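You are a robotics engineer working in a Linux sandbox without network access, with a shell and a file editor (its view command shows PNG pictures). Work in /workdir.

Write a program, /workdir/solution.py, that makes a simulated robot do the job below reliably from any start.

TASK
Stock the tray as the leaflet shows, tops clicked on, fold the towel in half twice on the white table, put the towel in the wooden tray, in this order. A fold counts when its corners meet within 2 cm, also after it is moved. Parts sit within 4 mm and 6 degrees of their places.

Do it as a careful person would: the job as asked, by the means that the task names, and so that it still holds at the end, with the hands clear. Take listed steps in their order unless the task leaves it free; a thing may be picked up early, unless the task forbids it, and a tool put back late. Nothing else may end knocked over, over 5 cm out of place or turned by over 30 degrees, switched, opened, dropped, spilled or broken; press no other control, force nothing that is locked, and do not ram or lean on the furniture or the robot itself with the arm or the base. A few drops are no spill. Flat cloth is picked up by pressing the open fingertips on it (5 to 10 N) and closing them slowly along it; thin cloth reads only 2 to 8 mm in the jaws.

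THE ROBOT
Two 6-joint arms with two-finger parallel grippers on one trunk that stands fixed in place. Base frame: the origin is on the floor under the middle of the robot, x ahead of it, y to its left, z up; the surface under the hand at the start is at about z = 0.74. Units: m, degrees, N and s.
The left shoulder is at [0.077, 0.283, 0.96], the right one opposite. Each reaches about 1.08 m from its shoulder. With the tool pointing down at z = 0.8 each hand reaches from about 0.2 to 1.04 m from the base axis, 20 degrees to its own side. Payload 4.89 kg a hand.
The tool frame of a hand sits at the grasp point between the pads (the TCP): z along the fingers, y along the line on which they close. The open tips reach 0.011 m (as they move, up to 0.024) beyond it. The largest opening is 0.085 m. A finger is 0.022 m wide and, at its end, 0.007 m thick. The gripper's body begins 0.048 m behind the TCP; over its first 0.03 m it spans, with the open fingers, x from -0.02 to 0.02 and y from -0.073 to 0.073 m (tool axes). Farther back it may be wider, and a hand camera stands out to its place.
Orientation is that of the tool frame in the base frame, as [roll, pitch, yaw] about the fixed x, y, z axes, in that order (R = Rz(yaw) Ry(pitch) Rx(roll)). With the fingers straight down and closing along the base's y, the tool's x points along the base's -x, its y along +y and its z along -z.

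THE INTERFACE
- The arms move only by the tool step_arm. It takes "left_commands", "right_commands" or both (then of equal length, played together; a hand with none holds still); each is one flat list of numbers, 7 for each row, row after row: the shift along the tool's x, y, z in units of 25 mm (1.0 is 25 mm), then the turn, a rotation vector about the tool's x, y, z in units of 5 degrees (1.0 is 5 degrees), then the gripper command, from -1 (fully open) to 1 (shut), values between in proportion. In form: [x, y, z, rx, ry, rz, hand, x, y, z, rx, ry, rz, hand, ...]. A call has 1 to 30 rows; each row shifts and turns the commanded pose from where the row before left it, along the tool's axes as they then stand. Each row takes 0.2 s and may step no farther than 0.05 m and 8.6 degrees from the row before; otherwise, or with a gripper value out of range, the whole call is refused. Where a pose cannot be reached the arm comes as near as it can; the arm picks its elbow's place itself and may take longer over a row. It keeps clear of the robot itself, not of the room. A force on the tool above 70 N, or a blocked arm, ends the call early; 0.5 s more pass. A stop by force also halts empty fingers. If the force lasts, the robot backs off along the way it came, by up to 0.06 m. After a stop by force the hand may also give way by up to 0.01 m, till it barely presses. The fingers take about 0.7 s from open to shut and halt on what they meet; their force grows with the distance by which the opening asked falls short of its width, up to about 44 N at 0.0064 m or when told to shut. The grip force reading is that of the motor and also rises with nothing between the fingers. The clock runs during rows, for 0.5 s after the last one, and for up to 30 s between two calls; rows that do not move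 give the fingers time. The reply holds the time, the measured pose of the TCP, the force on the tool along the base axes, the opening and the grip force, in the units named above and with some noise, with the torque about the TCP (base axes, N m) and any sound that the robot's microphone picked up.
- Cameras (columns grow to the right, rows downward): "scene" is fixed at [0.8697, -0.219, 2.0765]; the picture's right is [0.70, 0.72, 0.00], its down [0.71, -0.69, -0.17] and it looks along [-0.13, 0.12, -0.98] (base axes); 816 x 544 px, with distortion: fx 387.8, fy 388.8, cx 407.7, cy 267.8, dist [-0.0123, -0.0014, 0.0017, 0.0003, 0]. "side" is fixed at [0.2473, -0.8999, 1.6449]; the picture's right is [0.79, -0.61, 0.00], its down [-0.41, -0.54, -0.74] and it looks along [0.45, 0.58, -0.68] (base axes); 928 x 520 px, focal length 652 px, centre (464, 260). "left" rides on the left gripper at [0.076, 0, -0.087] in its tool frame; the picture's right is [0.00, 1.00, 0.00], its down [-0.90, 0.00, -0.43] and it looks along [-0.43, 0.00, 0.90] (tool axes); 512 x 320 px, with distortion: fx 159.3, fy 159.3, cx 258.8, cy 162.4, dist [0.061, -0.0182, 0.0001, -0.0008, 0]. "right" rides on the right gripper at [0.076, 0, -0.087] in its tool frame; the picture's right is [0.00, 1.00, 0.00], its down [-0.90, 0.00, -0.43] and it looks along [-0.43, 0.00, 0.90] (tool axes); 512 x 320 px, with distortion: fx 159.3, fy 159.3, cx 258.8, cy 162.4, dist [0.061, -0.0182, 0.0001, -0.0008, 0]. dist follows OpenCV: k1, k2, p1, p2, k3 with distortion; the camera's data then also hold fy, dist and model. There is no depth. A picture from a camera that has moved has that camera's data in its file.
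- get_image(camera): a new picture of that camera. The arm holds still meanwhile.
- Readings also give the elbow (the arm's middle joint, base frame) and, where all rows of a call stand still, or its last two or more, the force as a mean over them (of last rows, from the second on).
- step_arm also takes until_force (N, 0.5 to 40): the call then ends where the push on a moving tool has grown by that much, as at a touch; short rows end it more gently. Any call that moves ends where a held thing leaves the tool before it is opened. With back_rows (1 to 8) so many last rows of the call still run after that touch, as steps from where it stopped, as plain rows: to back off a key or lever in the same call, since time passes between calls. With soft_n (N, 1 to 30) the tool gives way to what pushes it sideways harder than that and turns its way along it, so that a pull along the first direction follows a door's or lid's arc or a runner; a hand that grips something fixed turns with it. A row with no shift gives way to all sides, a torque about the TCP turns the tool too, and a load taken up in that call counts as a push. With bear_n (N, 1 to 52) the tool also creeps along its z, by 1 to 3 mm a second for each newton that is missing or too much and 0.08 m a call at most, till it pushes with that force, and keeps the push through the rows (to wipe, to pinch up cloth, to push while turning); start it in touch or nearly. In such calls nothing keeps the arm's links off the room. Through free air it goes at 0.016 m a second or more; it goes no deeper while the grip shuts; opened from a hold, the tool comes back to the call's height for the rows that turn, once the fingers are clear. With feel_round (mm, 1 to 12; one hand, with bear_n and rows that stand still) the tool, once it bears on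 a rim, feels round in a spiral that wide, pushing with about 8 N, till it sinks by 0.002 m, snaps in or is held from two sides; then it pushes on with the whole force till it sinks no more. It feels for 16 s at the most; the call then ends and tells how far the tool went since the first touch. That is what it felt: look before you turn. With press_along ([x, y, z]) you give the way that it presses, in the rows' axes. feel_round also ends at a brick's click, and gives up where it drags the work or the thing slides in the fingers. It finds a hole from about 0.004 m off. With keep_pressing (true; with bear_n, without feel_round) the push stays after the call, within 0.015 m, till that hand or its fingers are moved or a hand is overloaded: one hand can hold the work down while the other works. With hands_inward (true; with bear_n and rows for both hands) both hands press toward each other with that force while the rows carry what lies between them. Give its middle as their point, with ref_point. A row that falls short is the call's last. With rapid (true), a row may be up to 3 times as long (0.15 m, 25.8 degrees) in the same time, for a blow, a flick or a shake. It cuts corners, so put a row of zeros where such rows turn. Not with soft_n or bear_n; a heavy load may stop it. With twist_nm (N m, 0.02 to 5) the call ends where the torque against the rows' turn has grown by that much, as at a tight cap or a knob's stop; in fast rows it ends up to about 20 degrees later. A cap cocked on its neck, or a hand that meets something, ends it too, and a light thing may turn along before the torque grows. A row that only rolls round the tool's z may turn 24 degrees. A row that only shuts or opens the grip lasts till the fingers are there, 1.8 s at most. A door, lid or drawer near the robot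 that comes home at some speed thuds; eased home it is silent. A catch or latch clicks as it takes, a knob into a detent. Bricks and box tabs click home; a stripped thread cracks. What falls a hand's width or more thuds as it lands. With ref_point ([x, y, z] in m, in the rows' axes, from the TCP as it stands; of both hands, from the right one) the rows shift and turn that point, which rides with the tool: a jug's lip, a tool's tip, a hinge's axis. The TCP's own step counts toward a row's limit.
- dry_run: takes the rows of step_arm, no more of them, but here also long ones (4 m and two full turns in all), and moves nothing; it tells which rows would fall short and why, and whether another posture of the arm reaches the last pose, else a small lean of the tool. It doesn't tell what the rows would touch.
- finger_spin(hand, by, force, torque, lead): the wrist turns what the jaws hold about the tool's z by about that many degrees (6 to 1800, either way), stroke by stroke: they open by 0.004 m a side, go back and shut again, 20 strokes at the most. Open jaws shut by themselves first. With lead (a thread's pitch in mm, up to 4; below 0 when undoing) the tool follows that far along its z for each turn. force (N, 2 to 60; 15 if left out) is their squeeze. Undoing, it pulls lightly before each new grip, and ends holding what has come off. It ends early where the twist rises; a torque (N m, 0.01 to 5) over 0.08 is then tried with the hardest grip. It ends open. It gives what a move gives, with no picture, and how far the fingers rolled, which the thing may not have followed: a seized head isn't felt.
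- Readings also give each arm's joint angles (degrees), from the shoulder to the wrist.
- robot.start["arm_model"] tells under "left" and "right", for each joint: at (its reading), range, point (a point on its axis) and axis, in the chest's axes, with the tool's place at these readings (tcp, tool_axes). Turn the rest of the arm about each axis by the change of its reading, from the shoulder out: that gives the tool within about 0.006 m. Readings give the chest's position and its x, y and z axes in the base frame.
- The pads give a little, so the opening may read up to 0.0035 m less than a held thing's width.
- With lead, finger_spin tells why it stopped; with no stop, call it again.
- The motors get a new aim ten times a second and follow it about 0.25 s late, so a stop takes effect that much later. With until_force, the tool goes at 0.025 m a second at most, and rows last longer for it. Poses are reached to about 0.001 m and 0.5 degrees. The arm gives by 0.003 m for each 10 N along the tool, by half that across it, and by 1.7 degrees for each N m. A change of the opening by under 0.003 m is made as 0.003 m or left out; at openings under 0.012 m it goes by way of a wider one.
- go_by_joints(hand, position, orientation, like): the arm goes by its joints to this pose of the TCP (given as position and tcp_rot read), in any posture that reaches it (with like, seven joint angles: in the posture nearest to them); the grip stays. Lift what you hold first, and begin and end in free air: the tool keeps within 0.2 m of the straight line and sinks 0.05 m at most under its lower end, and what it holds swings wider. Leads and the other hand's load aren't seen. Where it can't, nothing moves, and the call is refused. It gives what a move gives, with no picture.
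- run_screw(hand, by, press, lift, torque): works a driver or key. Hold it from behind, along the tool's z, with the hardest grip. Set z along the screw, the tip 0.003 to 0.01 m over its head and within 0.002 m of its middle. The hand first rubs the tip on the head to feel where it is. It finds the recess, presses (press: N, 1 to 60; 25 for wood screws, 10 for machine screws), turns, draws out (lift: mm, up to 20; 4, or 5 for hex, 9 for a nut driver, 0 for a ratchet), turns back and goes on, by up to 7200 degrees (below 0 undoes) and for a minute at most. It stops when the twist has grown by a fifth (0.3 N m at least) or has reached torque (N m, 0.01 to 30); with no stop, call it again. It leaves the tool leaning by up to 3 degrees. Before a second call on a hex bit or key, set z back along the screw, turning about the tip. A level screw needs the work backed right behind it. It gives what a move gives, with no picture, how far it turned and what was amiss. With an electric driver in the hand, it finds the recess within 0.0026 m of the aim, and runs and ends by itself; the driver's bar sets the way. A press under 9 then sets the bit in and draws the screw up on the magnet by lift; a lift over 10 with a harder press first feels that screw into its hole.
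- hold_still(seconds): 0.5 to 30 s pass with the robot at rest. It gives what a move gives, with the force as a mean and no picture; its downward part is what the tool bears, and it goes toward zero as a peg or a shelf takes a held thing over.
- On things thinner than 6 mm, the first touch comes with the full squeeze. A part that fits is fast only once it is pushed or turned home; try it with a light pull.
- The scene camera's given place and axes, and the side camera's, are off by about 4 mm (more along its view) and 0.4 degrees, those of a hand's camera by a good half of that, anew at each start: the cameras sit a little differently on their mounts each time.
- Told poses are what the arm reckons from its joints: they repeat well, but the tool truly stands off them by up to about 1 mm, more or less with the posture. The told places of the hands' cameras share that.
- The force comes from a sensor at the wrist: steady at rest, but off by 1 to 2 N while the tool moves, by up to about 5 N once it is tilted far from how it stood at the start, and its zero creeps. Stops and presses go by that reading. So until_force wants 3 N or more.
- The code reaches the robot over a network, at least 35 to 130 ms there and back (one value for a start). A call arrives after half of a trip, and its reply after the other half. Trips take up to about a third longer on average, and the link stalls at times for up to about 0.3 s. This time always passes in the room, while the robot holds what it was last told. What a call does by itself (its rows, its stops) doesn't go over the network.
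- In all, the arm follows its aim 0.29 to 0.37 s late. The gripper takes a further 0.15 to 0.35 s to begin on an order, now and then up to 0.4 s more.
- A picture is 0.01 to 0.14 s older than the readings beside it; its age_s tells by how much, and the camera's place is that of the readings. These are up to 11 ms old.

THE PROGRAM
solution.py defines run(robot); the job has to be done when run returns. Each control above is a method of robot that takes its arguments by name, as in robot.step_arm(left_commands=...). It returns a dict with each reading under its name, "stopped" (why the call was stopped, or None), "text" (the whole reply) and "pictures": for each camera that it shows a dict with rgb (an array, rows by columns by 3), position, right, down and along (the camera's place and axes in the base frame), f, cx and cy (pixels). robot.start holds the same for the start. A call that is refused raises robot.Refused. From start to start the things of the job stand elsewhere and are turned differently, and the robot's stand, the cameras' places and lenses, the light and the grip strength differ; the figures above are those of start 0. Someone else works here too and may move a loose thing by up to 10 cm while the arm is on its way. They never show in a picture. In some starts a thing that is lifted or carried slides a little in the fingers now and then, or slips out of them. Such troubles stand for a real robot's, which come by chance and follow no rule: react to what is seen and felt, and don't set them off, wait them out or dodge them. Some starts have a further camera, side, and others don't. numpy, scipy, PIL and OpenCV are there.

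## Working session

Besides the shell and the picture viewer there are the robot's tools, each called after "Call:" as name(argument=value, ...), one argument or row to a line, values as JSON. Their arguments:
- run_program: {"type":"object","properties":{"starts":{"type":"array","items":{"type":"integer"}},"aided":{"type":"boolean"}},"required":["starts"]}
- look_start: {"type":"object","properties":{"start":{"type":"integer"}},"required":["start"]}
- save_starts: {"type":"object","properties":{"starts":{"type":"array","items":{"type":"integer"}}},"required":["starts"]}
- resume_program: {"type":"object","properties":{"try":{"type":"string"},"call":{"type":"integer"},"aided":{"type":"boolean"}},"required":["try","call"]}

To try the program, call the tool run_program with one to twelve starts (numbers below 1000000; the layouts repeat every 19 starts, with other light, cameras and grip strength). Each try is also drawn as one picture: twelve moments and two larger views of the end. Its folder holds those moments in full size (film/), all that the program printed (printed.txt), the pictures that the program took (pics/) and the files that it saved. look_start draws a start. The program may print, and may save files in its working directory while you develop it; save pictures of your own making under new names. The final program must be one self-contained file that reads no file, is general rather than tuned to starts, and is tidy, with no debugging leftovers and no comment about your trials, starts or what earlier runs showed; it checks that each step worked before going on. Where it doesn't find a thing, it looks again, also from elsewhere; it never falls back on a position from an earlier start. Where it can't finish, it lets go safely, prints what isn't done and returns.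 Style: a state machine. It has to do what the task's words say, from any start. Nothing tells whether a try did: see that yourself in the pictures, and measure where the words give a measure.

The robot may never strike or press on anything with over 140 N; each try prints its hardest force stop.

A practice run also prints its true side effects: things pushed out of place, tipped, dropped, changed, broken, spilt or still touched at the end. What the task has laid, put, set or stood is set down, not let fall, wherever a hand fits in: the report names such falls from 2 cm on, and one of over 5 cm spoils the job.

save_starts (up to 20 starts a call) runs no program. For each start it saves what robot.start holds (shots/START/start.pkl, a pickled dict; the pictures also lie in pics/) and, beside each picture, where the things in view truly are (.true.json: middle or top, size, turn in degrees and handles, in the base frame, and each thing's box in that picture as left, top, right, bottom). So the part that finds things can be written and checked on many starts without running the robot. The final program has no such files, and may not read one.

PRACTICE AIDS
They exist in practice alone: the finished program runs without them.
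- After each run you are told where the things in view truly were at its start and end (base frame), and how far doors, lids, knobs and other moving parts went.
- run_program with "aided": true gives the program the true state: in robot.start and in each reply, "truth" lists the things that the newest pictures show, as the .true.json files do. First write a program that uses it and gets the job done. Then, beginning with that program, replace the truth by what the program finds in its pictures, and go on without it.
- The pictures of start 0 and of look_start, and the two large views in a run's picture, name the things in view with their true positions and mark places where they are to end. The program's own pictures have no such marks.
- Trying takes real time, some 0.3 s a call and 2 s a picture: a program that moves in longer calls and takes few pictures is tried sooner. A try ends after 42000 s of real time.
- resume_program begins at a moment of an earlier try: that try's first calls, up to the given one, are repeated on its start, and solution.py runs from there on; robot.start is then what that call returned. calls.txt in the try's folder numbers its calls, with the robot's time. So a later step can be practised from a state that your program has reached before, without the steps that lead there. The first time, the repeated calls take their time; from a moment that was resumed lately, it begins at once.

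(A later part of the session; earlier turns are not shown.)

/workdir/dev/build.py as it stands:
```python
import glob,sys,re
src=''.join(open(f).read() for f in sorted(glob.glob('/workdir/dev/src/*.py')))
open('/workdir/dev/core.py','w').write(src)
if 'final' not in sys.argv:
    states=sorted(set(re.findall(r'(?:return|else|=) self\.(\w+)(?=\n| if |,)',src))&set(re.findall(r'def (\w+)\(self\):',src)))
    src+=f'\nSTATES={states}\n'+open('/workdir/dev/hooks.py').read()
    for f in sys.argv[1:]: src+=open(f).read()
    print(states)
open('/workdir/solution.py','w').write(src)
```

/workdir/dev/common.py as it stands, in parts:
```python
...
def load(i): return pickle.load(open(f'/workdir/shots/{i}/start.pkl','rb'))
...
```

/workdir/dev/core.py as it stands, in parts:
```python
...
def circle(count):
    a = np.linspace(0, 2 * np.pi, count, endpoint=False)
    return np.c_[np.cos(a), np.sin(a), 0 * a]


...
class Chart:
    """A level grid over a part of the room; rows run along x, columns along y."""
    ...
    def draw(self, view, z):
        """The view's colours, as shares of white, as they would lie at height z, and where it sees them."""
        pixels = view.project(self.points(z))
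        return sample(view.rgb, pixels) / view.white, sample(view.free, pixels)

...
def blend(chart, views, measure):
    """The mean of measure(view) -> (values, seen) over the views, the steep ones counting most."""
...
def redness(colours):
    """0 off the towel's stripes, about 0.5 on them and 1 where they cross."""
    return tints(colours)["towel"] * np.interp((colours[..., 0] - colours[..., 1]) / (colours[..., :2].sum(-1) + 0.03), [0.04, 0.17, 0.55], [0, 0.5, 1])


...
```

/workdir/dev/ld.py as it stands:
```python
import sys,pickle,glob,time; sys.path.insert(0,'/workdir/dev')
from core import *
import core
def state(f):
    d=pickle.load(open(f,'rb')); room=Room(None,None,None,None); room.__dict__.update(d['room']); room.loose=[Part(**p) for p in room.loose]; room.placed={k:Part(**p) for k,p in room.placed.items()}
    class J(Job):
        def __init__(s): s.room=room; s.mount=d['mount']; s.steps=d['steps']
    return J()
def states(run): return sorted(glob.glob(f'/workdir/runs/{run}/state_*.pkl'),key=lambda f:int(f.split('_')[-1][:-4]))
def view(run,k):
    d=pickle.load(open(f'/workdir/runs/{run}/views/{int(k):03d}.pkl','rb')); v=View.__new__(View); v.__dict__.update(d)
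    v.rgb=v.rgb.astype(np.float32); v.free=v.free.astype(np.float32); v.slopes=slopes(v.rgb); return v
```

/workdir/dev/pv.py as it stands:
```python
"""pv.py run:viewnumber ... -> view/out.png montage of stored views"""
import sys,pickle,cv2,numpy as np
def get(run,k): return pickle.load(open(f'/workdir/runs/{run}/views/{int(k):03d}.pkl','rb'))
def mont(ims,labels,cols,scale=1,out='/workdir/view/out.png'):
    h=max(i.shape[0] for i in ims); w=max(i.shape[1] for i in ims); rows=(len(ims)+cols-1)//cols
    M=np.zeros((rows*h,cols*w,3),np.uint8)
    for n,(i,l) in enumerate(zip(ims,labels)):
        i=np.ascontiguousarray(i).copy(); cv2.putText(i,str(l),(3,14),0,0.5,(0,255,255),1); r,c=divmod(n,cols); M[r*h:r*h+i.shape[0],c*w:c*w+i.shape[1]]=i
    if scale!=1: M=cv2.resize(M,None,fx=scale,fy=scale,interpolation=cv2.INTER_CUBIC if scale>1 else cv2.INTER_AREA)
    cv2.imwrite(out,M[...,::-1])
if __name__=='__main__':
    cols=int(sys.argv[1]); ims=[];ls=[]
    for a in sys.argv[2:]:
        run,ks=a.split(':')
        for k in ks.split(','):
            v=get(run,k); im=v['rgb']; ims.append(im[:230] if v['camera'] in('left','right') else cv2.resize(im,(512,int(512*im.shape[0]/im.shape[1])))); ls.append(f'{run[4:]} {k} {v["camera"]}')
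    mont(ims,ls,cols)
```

```bash
cd /workdir && cat dev/x_t1.py dev/t_face.py dev/t_hang.py; ls runs
```

```text
HANG_Z, LONG, SHORT = 1.39, 0.42, 0.28

def reddish(view):
    red = np.uint8(tints(view.rgb / view.white)["towel"] > 0.5)
    return np.float32(cv2.morphologyEx(red, cv2.MORPH_CLOSE, cv2.getStructuringElement(cv2.MORPH_ELLIPSE, (25, 25))))

def lowest_tip(views, top):
    """Carves the hanging cloth out of the space under top; returns the middle of its lowest end and its lowest height."""
    from scipy.ndimage import label
    column = square(0.1, 0.004)[:, None] + at(top, 0) + np.arange(TABLE_Z + 0.04, top[2] - 0.1, 0.004)[:, None] * UP
    seen = red = 0
    for view in views:
        pixels = view.project(column); free = sample(view.free, pixels) > 0.5
        seen, red = seen + free, red + (free & (sample(reddish(view), pixels) > 0.3))
    solid = (red == seen) & (seen >= 2)
    labels, count = label(solid.reshape(51, 51, -1))
    if not count: return None
    points = column[labels.reshape(solid.shape) == 1 + np.bincount(labels.ravel())[1:].argmax()]
    low = points[:, 2].min(); tip = points[points[:, 2] < low + 0.006].mean(0)
    end = points[(np.linalg.norm(points - tip, axis=1) < 0.035) & (points[:, 2] < low + 0.028)]
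    return at(end.mean(0), low)

class Exp(Job):
    def spot(self, dx, dy, z): return at(self.room.table + [dx, dy], z)
    def axis(self, z): return at([max(self.room.table[0] - 0.21, 0.70), self.room.table[1] + 0.15], z)
    def holds(self, hand): return self.rig.width(hand) > 0.0007
    def fingers(self, hand, p, yaw, opening=0.0):
        return leaning(hand, p + tip_reach(opening) * UP, yaw)

    def overlook(self, hands=HANDS):
        self.rig.move({h: [raised(self.rig.pose(h), max(0, 0.9 - self.rig.pose(h)[0][2])), leaning(h, self.spot(-0.18, 0.14 + 0.2 * SIDE[h], 1.02), 90 * SIDE[h])] for h in hands}, openings=dict.fromkeys(hands, OPEN), rest=2)
        return [self.view(h) for h in hands]

    def pinch(self, hand, outer, inward, opening=0.036, R=None, force=7):
        """outer: where the outer finger's pad lands; inward: the way to the inner finger."""
        rig, inward = self.rig, unit(at(inward, 0))
        middle = at(outer, TABLE_Z) + inward * opening / 2
        if R is None:
            yaw = min((bearing(inward) + a for a in (90, -90, 270, -270)), key=lambda a: abs(a - azimuth(hand, middle)))
            R = leaning(hand, middle + 0.05 * UP, yaw)[1]
        p = middle - R[:, 2] * tip_reach(opening) + 0.011 * abs(R[2, 0]) * UP + opening / 2 * abs(R[2, 1]) * UP
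        now = rig.pose(hand)
        rig.go(hand, raised(now, max(0, 0.83 - now[0][2])), (p + 0.06 * UP, R), (p + 0.022 * UP, R), opening=opening, rest=1)
        rig.go(hand, (p - 0.006 * UP, R), pace=0.06, until_force=4)
        p = rig.pose(hand)[0]
        rig.play({hand: [(p, R)] * 2 + sweep([(p, R), (p + inward * opening / 2, R)], 8) + [(p + inward * opening / 2, R)] * 2},
                 {hand: np.r_[opening, opening, np.linspace(opening, 0, 9)[1:], 0, 0]}, bear_n=force, press_along=(-R[2]).tolist())
        log('  pinch', hand, _mm(rig.width(hand)), 'z', _mm(rig.pose(hand)[0][2]))
        return self.holds(hand)

    def gather(self):
        self.overlook(); t = towel_truth(self); c = np.array(t['centre'])
        self.rig.go('right', PARKED['right'])
        self.holder = 'left'
        p, R = self.fingers('left', at(c[:2] + [0, 0.04], TABLE_Z), azimuth('left', c), 0.05)
        self.rig.go('left', (p + 0.07 * UP, R), opening=0.05)
        self.rig.go('left', (p - 0.005 * UP, R), pace=0.1, until_force=4)
        self.rig.grip('left', 0.0, rows=8, bear_n=7)
        if not self.holds('left'): return self.gather
        self.rig.go('left', within('left', raised(self.rig.pose('left'), 0.25)), leaning('left', self.axis(HANG_Z)), pace=0.7)
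        self.length = 0.36
        return self.take_tip

    def reaching(self, hand, point, back, swing=0):
        R = tool(azimuth(hand, point) - 10 * SIDE[hand] + swing, 77)
        return point - back * R[:, 2], R

    def take_tip(self):
        rig, holder, taker = self.rig, self.holder, OTHER[self.holder]
        top = rig.pose(holder)[0]
        aim = at(top, top[2] - self.length + 0.02)
        for _ in range(2):
            views = []
            for swing in (-22 * SIDE[taker], 18 * SIDE[taker], 0):
                rig.go(taker, self.reaching(taker, aim, 0.11, swing), opening=OPEN, rest=2)
                views.append(self.view(taker))
            c = corners(self, 'hang', None); true = c[c[:, 2].argmin()]
            tip = lowest_tip(views, top)
            log('  tip', None if tip is None else _mm(tip - true), 'top', _mm(top), 'length', _mm(top[2] - true[2]))
            if tip is None or np.linalg.norm(tip - true) > 0.025: tip = true
            far = abs(tip[2] + 0.02 - aim[2]) > 0.07
            aim = tip + 0.02 * UP
            if not far: break
        self.length = top[2] - tip[2]
        rig.go(taker, self.reaching(taker, aim, 0.09), self.reaching(taker, aim, 0.004), pace=0.5, rest=1)
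        self.view(taker)
        rig.grip(taker, 0.0, rows=4); rig.grip(taker, 0.0)
        c = corners(self, 'taken', taker); p, R = rig.pose(taker)
        log('  air', taker, _mm(rig.width(taker)), 'corner in tool', _mm(((c - p) @ R)[np.linalg.norm(c - p, axis=1).argmin()]))
        self.rounds += 1
        if self.rounds > 6: return None
        if not self.holds(taker):
            rig.grip(taker, OPEN); rig.go(taker, self.reaching(taker, aim, 0.11))
            return self.take_tip
        if self.length > 0.44: return self.lay_diagonal
        rig.move({h: [leaning(h, self.axis(1.14 if h == holder else 1.22) + [-0.04, 0.10 * SIDE[h], 0])] for h in HANDS}, pace=0.6)
        rig.grip(holder, OPEN)
        self.holder, self.length = taker, 0.47
        rig.move({taker: [leaning(taker, self.axis(HANG_Z))],
                  holder: [self.reaching(holder, self.axis(1.1), 0.17, -22 * SIDE[holder]), self.reaching(holder, self.axis(0.92), 0.13, -22 * SIDE[holder])]}, pace=0.6)
        return self.take_tip

    def pair(self, dx, z, gap, yaws):
        return {h: leaning(h, self.spot(dx, 0.155 + gap / 2 * SIDE[h], z), yaws[h]) for h in HANDS}

    def lay(self, gap, depth, yaws, most):
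        rig = self.rig
        rig.move({h: [p] for h, p in self.pair(-0.26, TABLE_Z + depth + 0.08, gap, yaws).items()}, pace=0.5, rest=2)
        stopped = rig.move({h: [p] for h, p in self.pair(-0.26, TABLE_Z + depth + 0.08, most, yaws).items()}, pace=0.07, until_force=3)
        gap = apart(rig.pose('left')[0], rig.pose('right')[0]) - 0.012
        log('  stretched', _mm(gap), stopped); corners(self, 'stretched')
        stages = [self.pair(dx, TABLE_Z + z, gap, yaws) for dx, z in ((-0.34, depth + 0.06), (-0.33, depth + 0.015), (-0.33 + 0.55 * depth, 0.55 * depth), (-0.33 + depth - 0.02, 0.055), (-0.03, 0.038))]
        rig.move({h: [stages[0][h]] for h in HANDS}, pace=0.3, rest=3)
        rig.move({h: [s[h] for s in stages[1:]] for h in HANDS}, pace=0.35, rest=1)

    def lay_diagonal(self):
        yaws = {'left': -50, 'right': 50}
        self.lay(self.length - 0.1, 0.245, yaws, self.length + 0.05)
        self.c = corners(self, 'diagonal')
        return self.take_flap

    def take_flap(self):
        rig, c = self.rig, self.c
        hand = 'left' if START % 2 else 'right'; keep = OTHER[hand]
        rig.grip(hand, 0.04, rows=2)
        self.overlook([hand]); c = corners(self, 'flaps', None)
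        k = np.linalg.norm(c - rig.pose(keep)[0], axis=1).argmin()
        j = max(((k + 1) % 4, (k + 3) % 4), key=lambda j: np.linalg.norm(c[j] - c[k]))
        along = unit(at(c[k] - c[j], 0)); other = unit(at(c[(k + 2) % 4] - c[j], 0)); other = unit(other - (other @ along) * along)
        inward = unit(along + other)
        if not self.pinch(hand, c[j] + 0.016 * inward, inward):
            log('missed flap'); return None
        corners(self, 'flap pinched', hand)
        R = rig.pose(hand)[1]
        yaw = bearing(R[:, 1]) - 90 + (90 * -SIDE[hand] - bearing(along))
        yaw = (yaw + 90) % 180 - 90
        yaws = {hand: yaw, keep: -50 * SIDE[keep]}
        rig.move({h: [within(h, raised(rig.pose(h), 0.15))] for h in HANDS}, pace=0.6)
        self.lay(0.33, SHORT, yaws, LONG + 0.02)
        corners(self, 'laid')
        rig.play({h: [rig.pose(h)] * 3 for h in HANDS}, {h: np.linspace(0.015, 0.045, 3) for h in HANDS})
        self.overlook(); self.c = corners(self, 'flat')
        return self.after_flat()

    def after_flat(self):
        _dump(self, f'state_{_N[0]}.pkl')

def run(robot):
    job = Exp(_Robot(robot)); _J.append(job); job.rounds = 0
    try:
        job.overview(); job.calibrate(); clear_up(job)
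        _dump(job, f'state_{_N[0]}.pkl')
        state = job.gather
        while state:
            log('STATE', state.__name__); state = state()
    except Exception:
        log(_tb.format_exc()); print(_tb.format_exc()[-300:])
import sys,pickle; sys.path.insert(0,'dev')
from ld import *
X,Y=np.eye(3)[:2]
def face(side,alpha,beta,flip=1):
    b=np.array([np.cos(np.radians(beta)),0,-np.sin(np.radians(beta))]); n=np.array([-b[2],0,b[0]])
    z=np.cos(np.radians(alpha))*b-side*np.sin(np.radians(alpha))*Y; y=flip*n
    return np.c_[np.cross(y,z),y,z]
def joints(hand,pose):
    (p, R), side = pose, SIDE[hand]
    base, flange = np.array([0.06, 0.42 * side, 0.96]), p - 0.242 * R[:, 2]
    out = heading(azimuth(hand, flange)); across = np.array([-out[1], out[0], 0.0])
    link = unit(np.cross(R[:, 2], across)); wrist = flange - 0.1 * link
    x, z = (wrist - base) @ out, wrist[2] - base[2]
    elbow = np.arccos(np.clip((x * x + z * z - 0.425 ** 2 - 0.392 ** 2) / (2 * 0.425 * 0.392), -1, 1))
    shoulder = np.arctan2(x, z) - np.arctan2(0.392 * np.sin(elbow), 0.425 + 0.392 * np.cos(elbow))
    nod = np.degrees(shoulder + elbow + np.arctan2(link[2], link @ out))
    roll = np.degrees(np.arctan2(R[:, 1] @ link, -R[:, 0] @ link))
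    return np.round([bearing(out),np.degrees(shoulder),np.degrees(elbow),nod,np.degrees(np.arccos(R[:,2]@across)),roll,1000*apart(flange,base)]).astype(int).tolist()
if __name__=='__main__':
  for x0,y0 in [(.734,-.02),(.784,.03)]:
    for hand,side,dy in (('left',1,.30),('right',-1,-.115)):
        for alpha,beta in ((-30,45),(0,45),(0,60),(30,60),(45,60),(60,60),(45,75),(75,45),(80,45)):
            R=face(side,alpha,beta,-side); p=np.array([x0-.35,y0+dy,.745])-R[:,2]*.025
            print(x0,y0,hand,alpha,beta,joints(hand,(p,R)))
import sys; sys.path.insert(0,'dev')
from ld import *
def mk(x0,y0):
    room=Room(np.array([x0,y0]),np.array([x0-.165,y0-.295,0]),np.array([x0-.25,y0+.415,0]),np.array([x0+.157,y0-.2,0]))
    for name,k in STEPS: room.placed[name+str(k)]=Part(name,room.well(k)+SEAT.get(name,0)*UP,np.eye(3))
    return room
def reaching(hand,point,back,swing=0,pitch=77,off=10):
    R=tool(azimuth(hand,point)-off*SIDE[hand]+swing,pitch); return point-back*R[:,2],R
for x0,y0 in [(.734,-.07),(.734,-.02),(.784,-.12),(.784,.03),(.884,.03),(.934,-.07),(.884,-.12)]:
    room=mk(x0,y0)
    for ax,ay in [(max(x0-.21,.62),y0+.15),(max(x0-.15,.70),y0+.2),(max(x0-.12,.72),y0+.2),(max(x0-.12,.72),y0+.25)]:
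        out=[]
        for hand in HANDS:
            for z in (.91,.98,1.1):
                s=''
                for sw,back in ((-22*SIDE[hand],.11),(18*SIDE[hand],.11),(0,.11),(0,0)):
                    pose=reaching(hand,np.array([ax,ay,z]),back,sw)
                    ok=posture(hand,pose,8) is not None
                    g=room.gap(np.vstack([arm_spheres(hand,pose),carried(hand_spheres(OPEN),pose)]),towel=False)
                    s+='x' if not ok else ('g' if g<.012 else '.')
                out.append(s)
            h=leaning(hand,np.array([ax,ay,1.39])); out.append(f'{np.degrees(np.arccos(-h[1][2,2])):.0f}')
        print(x0,y0,round(ax,3),round(ay,3),out)
002_start0
003_start13
003_start3
003_start5
004_start0
004_start10
004_start13
004_start3
004_start5
004_start6
005_start1
005_start11
005_start12
005_start15
005_start18
005_start2
005_start3
005_start4
005_start7
005_start9
006_start0
006_start11
006_start2
006_start5
007_start1
007_start10
007_start12
007_start13
007_start14
007_start3
007_start4
007_start5
007_start6
007_start7
007_start8
007_start9
008_start0
008_start1
008_start11
008_start12
008_start15
008_start4
009_start1
010_start1
```

View /workdir/start0/pics/000_scene.png

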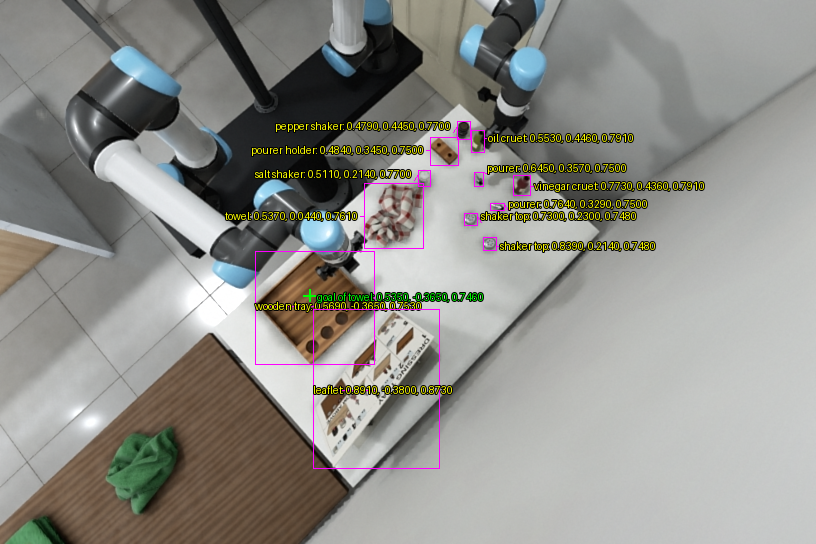

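```bash
cd /workdir && ls runs/010_start1 runs/008_start1 | head -40; cat runs/010_start1/log.txt | cut -c1-260 | grep -v "view " | head -80; python -c "
import json;d=json.load(open('shots/0/pics/000_scene.true.json')) if __import__('os').path.exists('shots/0/pics/000_scene.true.json') else None; print(d)" | cut -c1-3000; ls shots/0 shots/0/pics
```

```text
runs/008_start1:
calls.txt
film
film.png
log.txt
pics
printed.txt
solution.py
state_121.pkl
state_63.pkl
views

runs/010_start1:
calls.txt
film
film.png
log.txt
pics
printed.txt
solution.py
views
[2|259|c1]   corners begin [[871, -13, 785], [644, -12, 741], [650, 422, 743], [851, 399, 758]] open 0.85
[11|259|c2]     step_arm 13  L [699.9, 391.8, 772.8] F[0.1, -0.1, 0.6] w0.0 R [693.2, 17.8, 773.6] F[-0.3, 0.0, 0.6] w0.0 
[18|262|c3]     step_arm 4 {'bear_n': 4, 'keep_pressing': False} L [699.9, 391.7, 767.4] F[0.0, -0.3, 0.3] w0.0 R [693.4, 17.7, 767.5] F[-0.4, -0.1, -0.3] w0.0 
[49|264|c4]     step_arm 17 {'bear_n': 4} L [561.9, 307.6, 764.9] F[1.2, 0.9, 4.8] w0.0 R [571.4, -67.0, 765.0] F[0.4, 0.2, 4.9] w0.0 
[55|268|c5]     step_arm 2  L [561.7, 307.5, 823.4] F[-0.4, -0.3, 0.2] w0.0 R [570.3, -67.6, 823.2] F[-0.5, 0.1, 0.3] w0.0 
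[59|269|c6]     step_arm 5  L [631.6, 250.7, 960.2] F[-0.4, -0.2, 0.0] w0.0 R [632.1, -10.1, 960.3] F[-0.7, -0.1, 0.6] w0.0 
[60|271|c8]   corners slid [[755, -97, 749], [527, -91, 740], [522, 346, 742], [726, 330, 758]] open 0.86
[68|271|c9]     step_arm 14  L [509.9, 327.8, 824.6] F[0.9, -1.8, -1.9] w75.7 R [511.5, -77.0, 825.0] F[0.1, 1.3, 1.2] w75.3 
[69|275|c11]     WARN left unreachable 0 gap -0.095 arms 0.163
[69|275|c11]     WARN right unreachable 0 gap -0.084 arms 0.163
[75|275|c12]     step_arm 11  L [554.2, 328.8, 746.6] F[-8.8, -0.4, -1.7] w76.8 R [555.6, -77.1, 746.9] F[-11.8, 1.4, 2.1] w77.2 
[76|278|c14]     WARN left unreachable 0 gap -0.030 arms 0.164
[76|278|c14]     WARN right unreachable 0 gap -0.022 arms 0.164
[89|278|c15]     step_arm 6  L [556.6, 328.5, 774.9] F[-26.2, -1.5, -21.8] w80.0 R [558.0, -77.0, 773.7] F[-29.2, 1.2, -20.9] w80.3 
[105|281|c18]     step_arm 8  L [538.0, 324.5, 774.0] F[0.6, -1.6, -2.0] w2.0 R [540.2, -77.1, 776.2] F[0.2, 1.6, 1.1] w1.6 
[106|284|c19]   corners scooped [[755, -97, 749], [545, -71, 771], [538, 331, 775], [726, 330, 758]] open 0.84
[106|284|c19]   scoop left 2.0 corners from tip [[-6.5, -0.7, -24.0], [32.0, -128.9, 109.1]]
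[107|284|c20]   corners scooped [[755, -97, 749], [545, -71, 771], [538, 331, 775], [726, 330, 758]] open 0.84
[107|284|c20]   scoop right 1.6 corners from tip [[6.1, 0.0, -17.9], [-18.4, 141.5, 139.0]]
[144|284|c21]     step_arm 20  L [500.9, 325.7, 1076.2] F[0.4, -0.3, -0.3] w2.0 R [501.6, -77.9, 1077.4] F[-0.5, -0.1, -0.1] w1.6 
[146|288|c22]   corners hanging [[532, -100, 789], [502, -72, 1071], [501, 332, 1078], [531, 337, 785]] open 0.19
[196|288|c23]     step_arm 30  L [752.5, 324.6, 794.7] F[-0.4, -0.5, 0.1] w2.0 R [752.5, -77.4, 794.9] F[-1.1, -0.6, -0.4] w1.6 
[207|296|c24]     step_arm 4  L [790.8, 325.4, 776.3] F[-1.2, -0.3, 3.4] w2.0 R [790.3, -77.5, 775.1] F[-1.0, -0.6, 0.0] w1.6 
[209|297|c25]   corners laid [[526, -102, 740], [790, -71, 770], [791, 332, 778], [525, 342, 742]] open 0.9
[242|297|c26]     step_arm 20  L [569.7, 323.1, 819.0] F[0.5, -1.5, -0.9] w2.0 R [569.9, -75.8, 822.0] F[0.2, 0.6, 0.5] w1.6 
[245|302|c28]   corners over [[524, -100, 738], [573, -70, 817], [569, 330, 821], [524, 341, 741]] open 0.55
[265|302|c29]     step_arm 7  L [532.6, 320.9, 771.0] F[0.4, -1.5, -1.7] w2.0 R [526.5, -86.5, 770.6] F[-0.6, 1.8, 1.1] w1.6 
[266|305|c30]   corners landed [[515, -103, 727], [530, -80, 767], [532, 328, 772], [519, 340, 740]] open 0.5
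[278|305|c31]     step_arm 4  L [544.9, 320.8, 780.3] F[0.0, -2.2, -2.0] w29.6 R [538.1, -86.3, 779.7] F[-0.4, 1.4, 0.1] w30.4 
[289|307|c34]     step_arm 4  L [500.0, 321.7, 779.9] F[0.6, -1.3, -1.6] w29.6 R [493.6, -87.2, 779.7] F[0.0, 0.7, 0.7] w30.4 
[289|309|c34]     WARN left unreachable 1 gap 0.156 arms 0.113
[296|309|c35]     step_arm 16  L [630.1, 249.4, 960.8] F[-0.1, -0.2, -0.1] w29.6 R [630.1, -9.1, 959.7] F[-0.3, -0.3, 0.3] w30.4 
[297|313|c37]   corners fold 1 [[515, -103, 725], [520, -89, 742], [520, 329, 744], [516, 338, 736]] open 0.5
[303|313|c38]     step_arm 13  R [359.8, -498.7, 1149.3] F[-0.7, -0.1, -0.1] w30.4 
[303|316|c38]     WARN left unreachable 3 gap 0.145 arms 0.625
[307|316|c39]     step_arm 13  L [509.8, 319.4, 824.9] F[0.2, -1.3, -1.9] w75.3 
[308|320|c40]     WARN left unreachable 7 gap -0.095 arms 0.726
[313|320|c41]     step_arm 11  L [554.3, 318.4, 746.4] F[-11.3, -0.2, -3.5] w77.2 
[314|323|c42]     WARN left unreachable 0 gap -0.034 arms 0.744
[322|323|c43]     step_arm 6  L [556.8, 317.9, 774.8] F[-30.4, -1.6, -24.9] w80.3 
[323|325|c44]     WARN left unreachable 4 gap 0.101 arms 0.744
[336|325|c45]     step_arm 8  L [538.6, 323.0, 774.2] F[0.9, -1.2, -1.3] w2.7 
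[337|327|c46]   corners scooped [[515, -103, 724], [520, -89, 742], [538, 317, 776], [536, 327, 778]] open 0.49
[337|327|c46]   scoop left 2.7 corners from tip [[6.2, -0.8, -25.1], [-2.7, -0.6, -30.5]]
[337|327|c46]     WARN left unreachable 4 gap 0.114 arms 0.526
[378|327|c47]     step_arm 26  L [521.8, 116.5, 928.7] F[0.6, -2.4, -4.5] w2.3 
[381|333|c48]   corners page up [[517, -101, 725], [521, -86, 743], [520, 116, 921], [519, 117, 935]] open 0.31
[411|333|c50]     step_arm 18  L [528.1, -53.4, 860.6] F[0.4, -1.1, -2.0] w2.3 
[413|338|c51]   corners page over [[520, -106, 713], [515, -92, 742], [526, -45, 858], [527, -58, 866]] open 0.23
[439|338|c53]     step_arm 11  L [530.4, -88.5, 778.3] F[0.2, -1.3, -1.3] w2.3 
[441|341|c54]   corners page down [[513, -107, 719], [516, -94, 741], [529, -79, 781], [530, -96, 780]] open 0.25
[455|341|c55]     step_arm 4  L [542.7, -87.4, 786.3] F[0.2, -1.3, -2.1] w29.6 
[465|343|c57]     step_arm 4  L [498.1, -87.4, 786.7] F[1.1, -1.4, -2.2] w29.6 
[474|345|c58]     step_arm 14  L [632.3, 159.6, 960.5] F[-0.4, -0.4, 0.1] w29.6 R [631.2, -98.7, 959.3] F[-1.1, -0.5, 0.3] w30.4 
[476|348|c60]   corners fold 2 [[517, -107, 714], [518, -96, 733], [510, -101, 731], [508, -109, 735]] open 0.26
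{'time_s': 0.0, 'things': [{'name': 'oil cruet', 'centre': [0.553, 0.446, 0.791], 'size': [0.042, 0.042, 0.102], 'yaw': 141.0, 'tilt': 0, 'foot_top_z': [0.74, 0.842], 'box': [471, 130, 484, 152]}, {'name': 'vinegar cruet', 'centre': [0.773, 0.436, 0.791], 'size': [0.042, 0.042, 0.102], 'yaw': -87.0, 'tilt': 0, 'foot_top_z': [0.74, 0.842], 'box': [513, 175, 530, 195]}, {'name': 'salt shaker', 'centre': [0.511, 0.214, 0.77], 'size': [0.042, 0.042, 0.06], 'yaw': -170.0, 'tilt': 0, 'foot_top_z': [0.74, 0.8], 'box': [418, 170, 430, 186]}, {'name': 'pepper shaker', 'centre': [0.479, 0.445, 0.77], 'size': [0.042, 0.042, 0.06], 'yaw': 21.0, 'tilt': 0, 'foot_top_z': [0.74, 0.8], 'box': [457, 121, 470, 139]}, {'name': 'pourer', 'centre': [0.645, 0.357, 0.75], 'size': [0.023, 0.023, 0.052], 'yaw': 96.0, 'tilt': 94, 'foot_top_z': [0.735, 0.765], 'box': [474, 172, 483, 186]}, {'name': 'pourer', 'centre': [0.764, 0.329, 0.75], 'size': [0.023, 0.023, 0.052], 'yaw': 135.0, 'tilt': 94, 'foot_top_z': [0.735, 0.765], 'box': [490, 203, 504, 210]}, {'name': 'shaker top', 'centre': [0.839, 0.214, 0.748], 'size': [0.042, 0.042, 0.017], 'yaw': 27.0, 'tilt': 0, 'foot_top_z': [0.74, 0.757], 'box': [483, 237, 496, 250]}, {'name': 'shaker top', 'centre': [0.73, 0.23, 0.748], 'size': [0.042, 0.042, 0.017], 'yaw': 170.0, 'tilt': 0, 'foot_top_z': [0.74, 0.757], 'box': [464, 213, 477, 225]}, {'name': 'towel', 'centre': [0.537, 0.044, 0.761], 'corners': [[0.439, 0.116, 0.753], [0.499, -0.074, 0.744], [0.612, -0.019, 0.771], [0.533, 0.189, 0.75]], 'top_z': 0.816, 'own_corners': [[0.499, -0.074, 0.744], [0.581, -0.073, 0.741], [0.578, 0.137, 0.741], [0.432, 0.096, 0.742]], 'lies_open': 0.25, 'box': [364, 183, 423, 248]}, {'name': 'white table', 'top': [0.734, -0.07, 0.74], 'size': [1.18, 0.68], 'yaw': -90.0},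 {'name': 'wooden tray', 'top': [0.535, -0.365, 0.746], 'size': [0.27, 0.198], 'yaw': -90.0}, {'name': 'pourer holder', 'centre': [0.484, 0.345, 0.75], 'size': [0.044, 0.1, 0.02], 'yaw': -90.0, 'tilt': 0, 'foot_top_z': [0.74, 0.76], 'box': [430, 137, 458, 165]}, {'name': 'wooden tray', 'centre': [0.569, -0.365, 0.753], 'size': [0.284, 0.28, 0.026], 'yaw': -90.0, 'tilt': 0, 'foot_top_z': [0.74, 0.766], 'box': [255, 251, 374, 364]}, {'name': 'leaflet', 'centre': [0.891, -0.38, 0.873], 'size': [0.42, 0.193, 0.265], 'yaw': -83.0, 'tilt': 0, 'foot_top_z': [0.74, 1.005], 'box': [313, 309, 439, 468]}]}
shots/0:
pics
start.pkl

shots/0/pics:
000_left.json
000_left.png
000_left.true.json
000_right.json
000_right.png
000_right.true.json
000_scene.json
000_scene.png
000_scene.true.json
000_side.json
000_side.png
000_side.true.json
```

```bash
cd /workdir && python dev/build.py >/dev/null && cat > /tmp/v1.py <<'E'
import sys; sys.path.insert(0,'/workdir/dev')
from ld import *
import pv
ims=[];ls=[]
for run,ks,z in [('008_start1',(33,34),.743),('009_start1',(11,12),.743),('010_start1',(2,3),.743),('010_start1',(19,20),.745),('010_start1',(31,32),.75),('008_start12',(52,),.745)]:
    vs=[view(run,k) for k in ks]; t=[t for v in vs for t in (v.truth or []) if t['name']=='towel']; c=np.array(t[0]['own_corners'])
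    m=(c.min(0)+c.max(0))[:2]/2; ch=Chart(m-[.22,.32],m+[.22,.32],.00125)
    def measure(view):
        colours, seen = ch.draw(view, z)
        return redness(colours), seen * np.exp(-(np.linalg.norm(ch.xy - view.position[:2], axis=-1) / 0.12) ** 2) * 1e6
    red=blend(ch,vs,measure)
    ims.append(np.dstack([np.uint8(red*255)[::-1,::-1]]*3)); ls.append(f'{run} {ks}')
pv.mont(ims,ls,3)
E
python /tmp/v1.py; python dev/t_corner.py 2>&1 | tail -32
```

```text
008_start1 (35,) (-1, -1) err [] ang 141 ph [22.5  2.9] neat 0.22 t 0.4
008_start1 (35,) (1, 1) err [(3, [2, 38, -15])] ang 32 ph [28.4 41.9] neat 0.33 t 0.5
008_start1 (35,) (1, -1) err [] ang 30 ph [39.1 23.2] neat 0.54 t 0.6
009_start1 (11, 12) (-1, 1) err [(2, [-12, 26, 2])] ang -176 ph [37.7 23.9] neat 0.92 t 0.5
009_start1 (11, 12) (-1, -1) err [(1, [-31, 4, 2])] ang 170 ph [39.3 10. ] neat 0.78 t 0.6
009_start1 (11, 12) (1, 1) err [(3, [-1, 3, 2])] ang 12 ph [14.7 12.6] neat 0.65 t 0.7
009_start1 (11, 12) (1, -1) err [(0, [0, -3, -3])] ang -11 ph [10.4 26.9] neat 0.76 t 0.8
010_start1 (2, 3) (-1, 1) err [(2, [-2, -1, 1])] ang -179 ph [40.5 14.7] neat 0.94 t 0.5
010_start1 (2, 3) (-1, -1) err [(1, [0, -3, 3])] ang 180 ph [38.4 30.1] neat 0.94 t 0.7
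010_start1 (2, 3) (1, 1) err [] ang 11 ph [22.4 19.1] neat 0.52 t 0.8
010_start1 (2, 3) (1, -1) err [] ang 35 ph [28.3 27.8] neat 0.54 t 0.9
010_start1 (19, 20) (-1, 1) err [(3, [-17, -7, 7]), (2, [-21, 2, -1])] ang -164 ph [ 7.6 22.1] neat 0.48 t 0.3
010_start1 (19, 20) (-1, -1) err [(1, [-14, -2, 1]), (0, [-9, 12, 18])] ang 169 ph [ 0.6 30.8] neat 0.78 t 0.4
010_start1 (31, 32) (-1, 1) err [] ang 179 ph [ 6.9 10.4] neat 0.91 t 0.2
010_start1 (31, 32) (-1, -1) err [(3, [-3, 0, 12]), (2, [-5, -8, 16]), (0, [-12, -2, 33]), (1, [-13, -13, 14])] ang -178 ph [ 4.7 12.4] neat 0.87 t 0.2
010_start1 (14,) (-1, 1) err [(3, [-1, 8, 2])] ang 175 ph [ 6.3 19.6] neat 0.82 t 0.2
010_start1 (15,) (-1, -1) err [(0, [0, -5, 5])] ang -173 ph [ 7.1 31.7] neat 0.88 t 0.2
008_start1 (29,) (-1, 0) err [] ang -146 ph [13.5  5.9] neat 0.29 t 0.3
008_start1 (29,) (0, 1) err [(2, [35, 5, 2])] ang 27 ph [23.5 33.2] neat 0.46 t 0.4
008_start0 (32,) (-1, 0) err [(1, [0, 0, 2])] ang 154 ph [37.8 29.1] neat 0.91 t 0.4
008_start0 (32,) (0, -1) err [(0, [-26, -7, -5])] ang -149 ph [43.1  8.5] neat 0.30 t 0.5
008_start11 (32,) (0, 1) err [(3, [-5, -3, 2])] ang 140 ph [ 6.2 14. ] neat 0.87 t 0.4
Traceback (most recent call last):
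  File "/workdir/dev/t_corner.py", line 14, in <module>
    test('008_start1',(29,),[(-1,0),(0,1)]); test('008_start0',(32,),[(-1,0),(0,-1)]); test('008_start11',(32,),[(0,1)]); test('008_start12',(52,),[(-1,0)]);test('008_start11',(36,37),[(-1,0),(0,1),(0,-1)])
                                                                                                                          ~~~~^^^^^^^^^^^^^^^^^^^^^^^^^^^^^^
  File "/workdir/dev/t_corner.py", line 6, in test
    t0=time.time(); cl=Cloth(ch,vs,z)
                       ~~~~~^^^^^^^^^
  File "/workdir/dev/core.py", line 1144, in __init__
    raise Trouble("the towel is not to be seen")
core.Trouble: the towel is not to be seen
```

View /workdir/view/out.png

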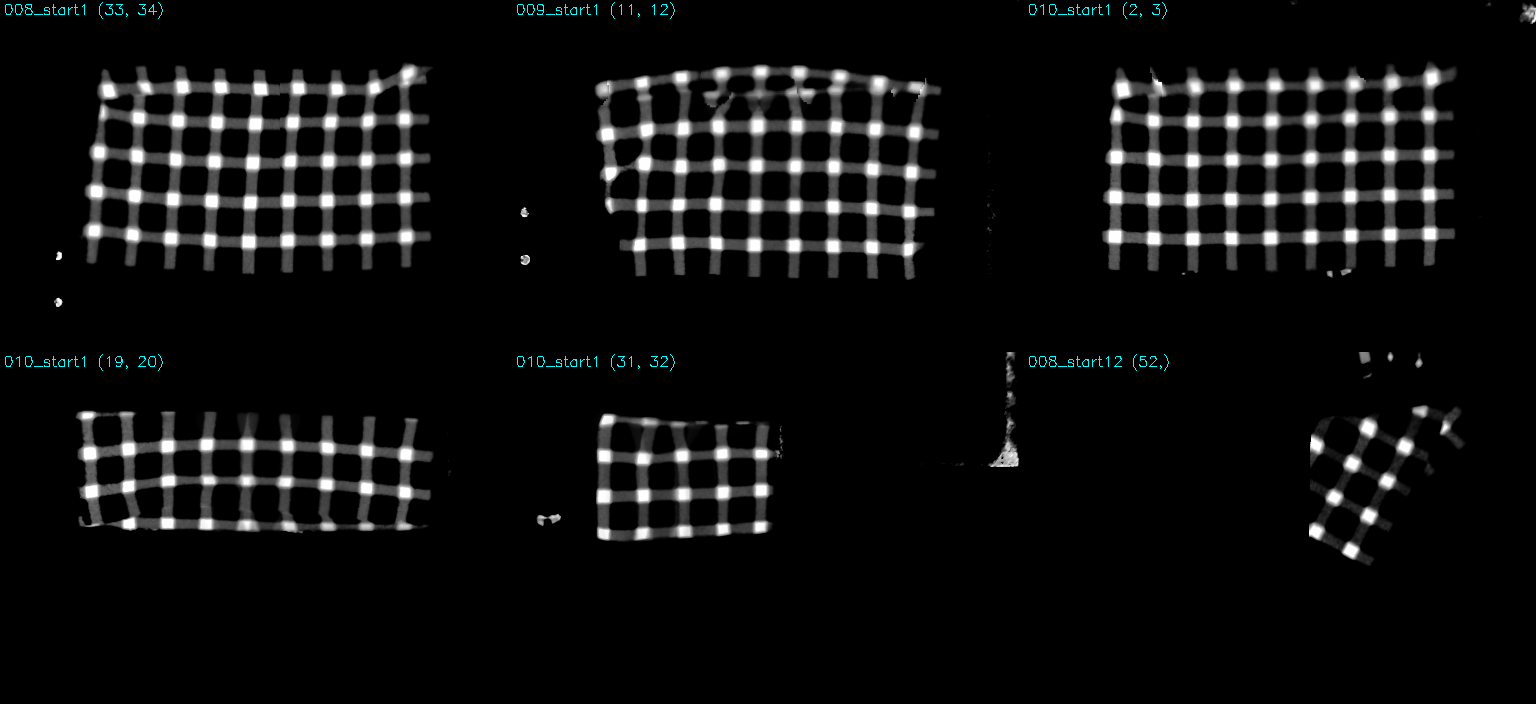

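```bash
cd /workdir && cat > /tmp/v2.py <<'E'
import sys; sys.path.insert(0,'/workdir/dev')
from ld import *
import pv
ims=[];ls=[]
for run,k,i in [('010_start1',2,2),('010_start1',3,1),('009_start1',11,2),('009_start1',12,1),('008_start0',32,1),('008_start11',32,3),('010_start1',19,2),('010_start1',20,1),('010_start1',32,1),('008_start12',52,None),('010_start1',14,3),('010_start1',15,0)]:
    v=view(run,k); t=[t for t in (v.truth or []) if t['name']=='towel']; c=np.array(t[0]['own_corners'])
    if i is None: i=c[:,0].argmin()
    ch=Chart(c[i]-.075,c[i]+.075,.0005)
    col,seen=ch.draw(v,.743)
    im=np.ascontiguousarray(np.uint8(np.clip(col*200,0,255))[::-1,::-1]); cv2.circle(im,(150,150),3,(0,200,0),1)
    ims.append(im); ls.append(f'{run} {k}')
pv.mont(ims,ls,4)
E
python /tmp/v2.py
```

```text
(no output)
```

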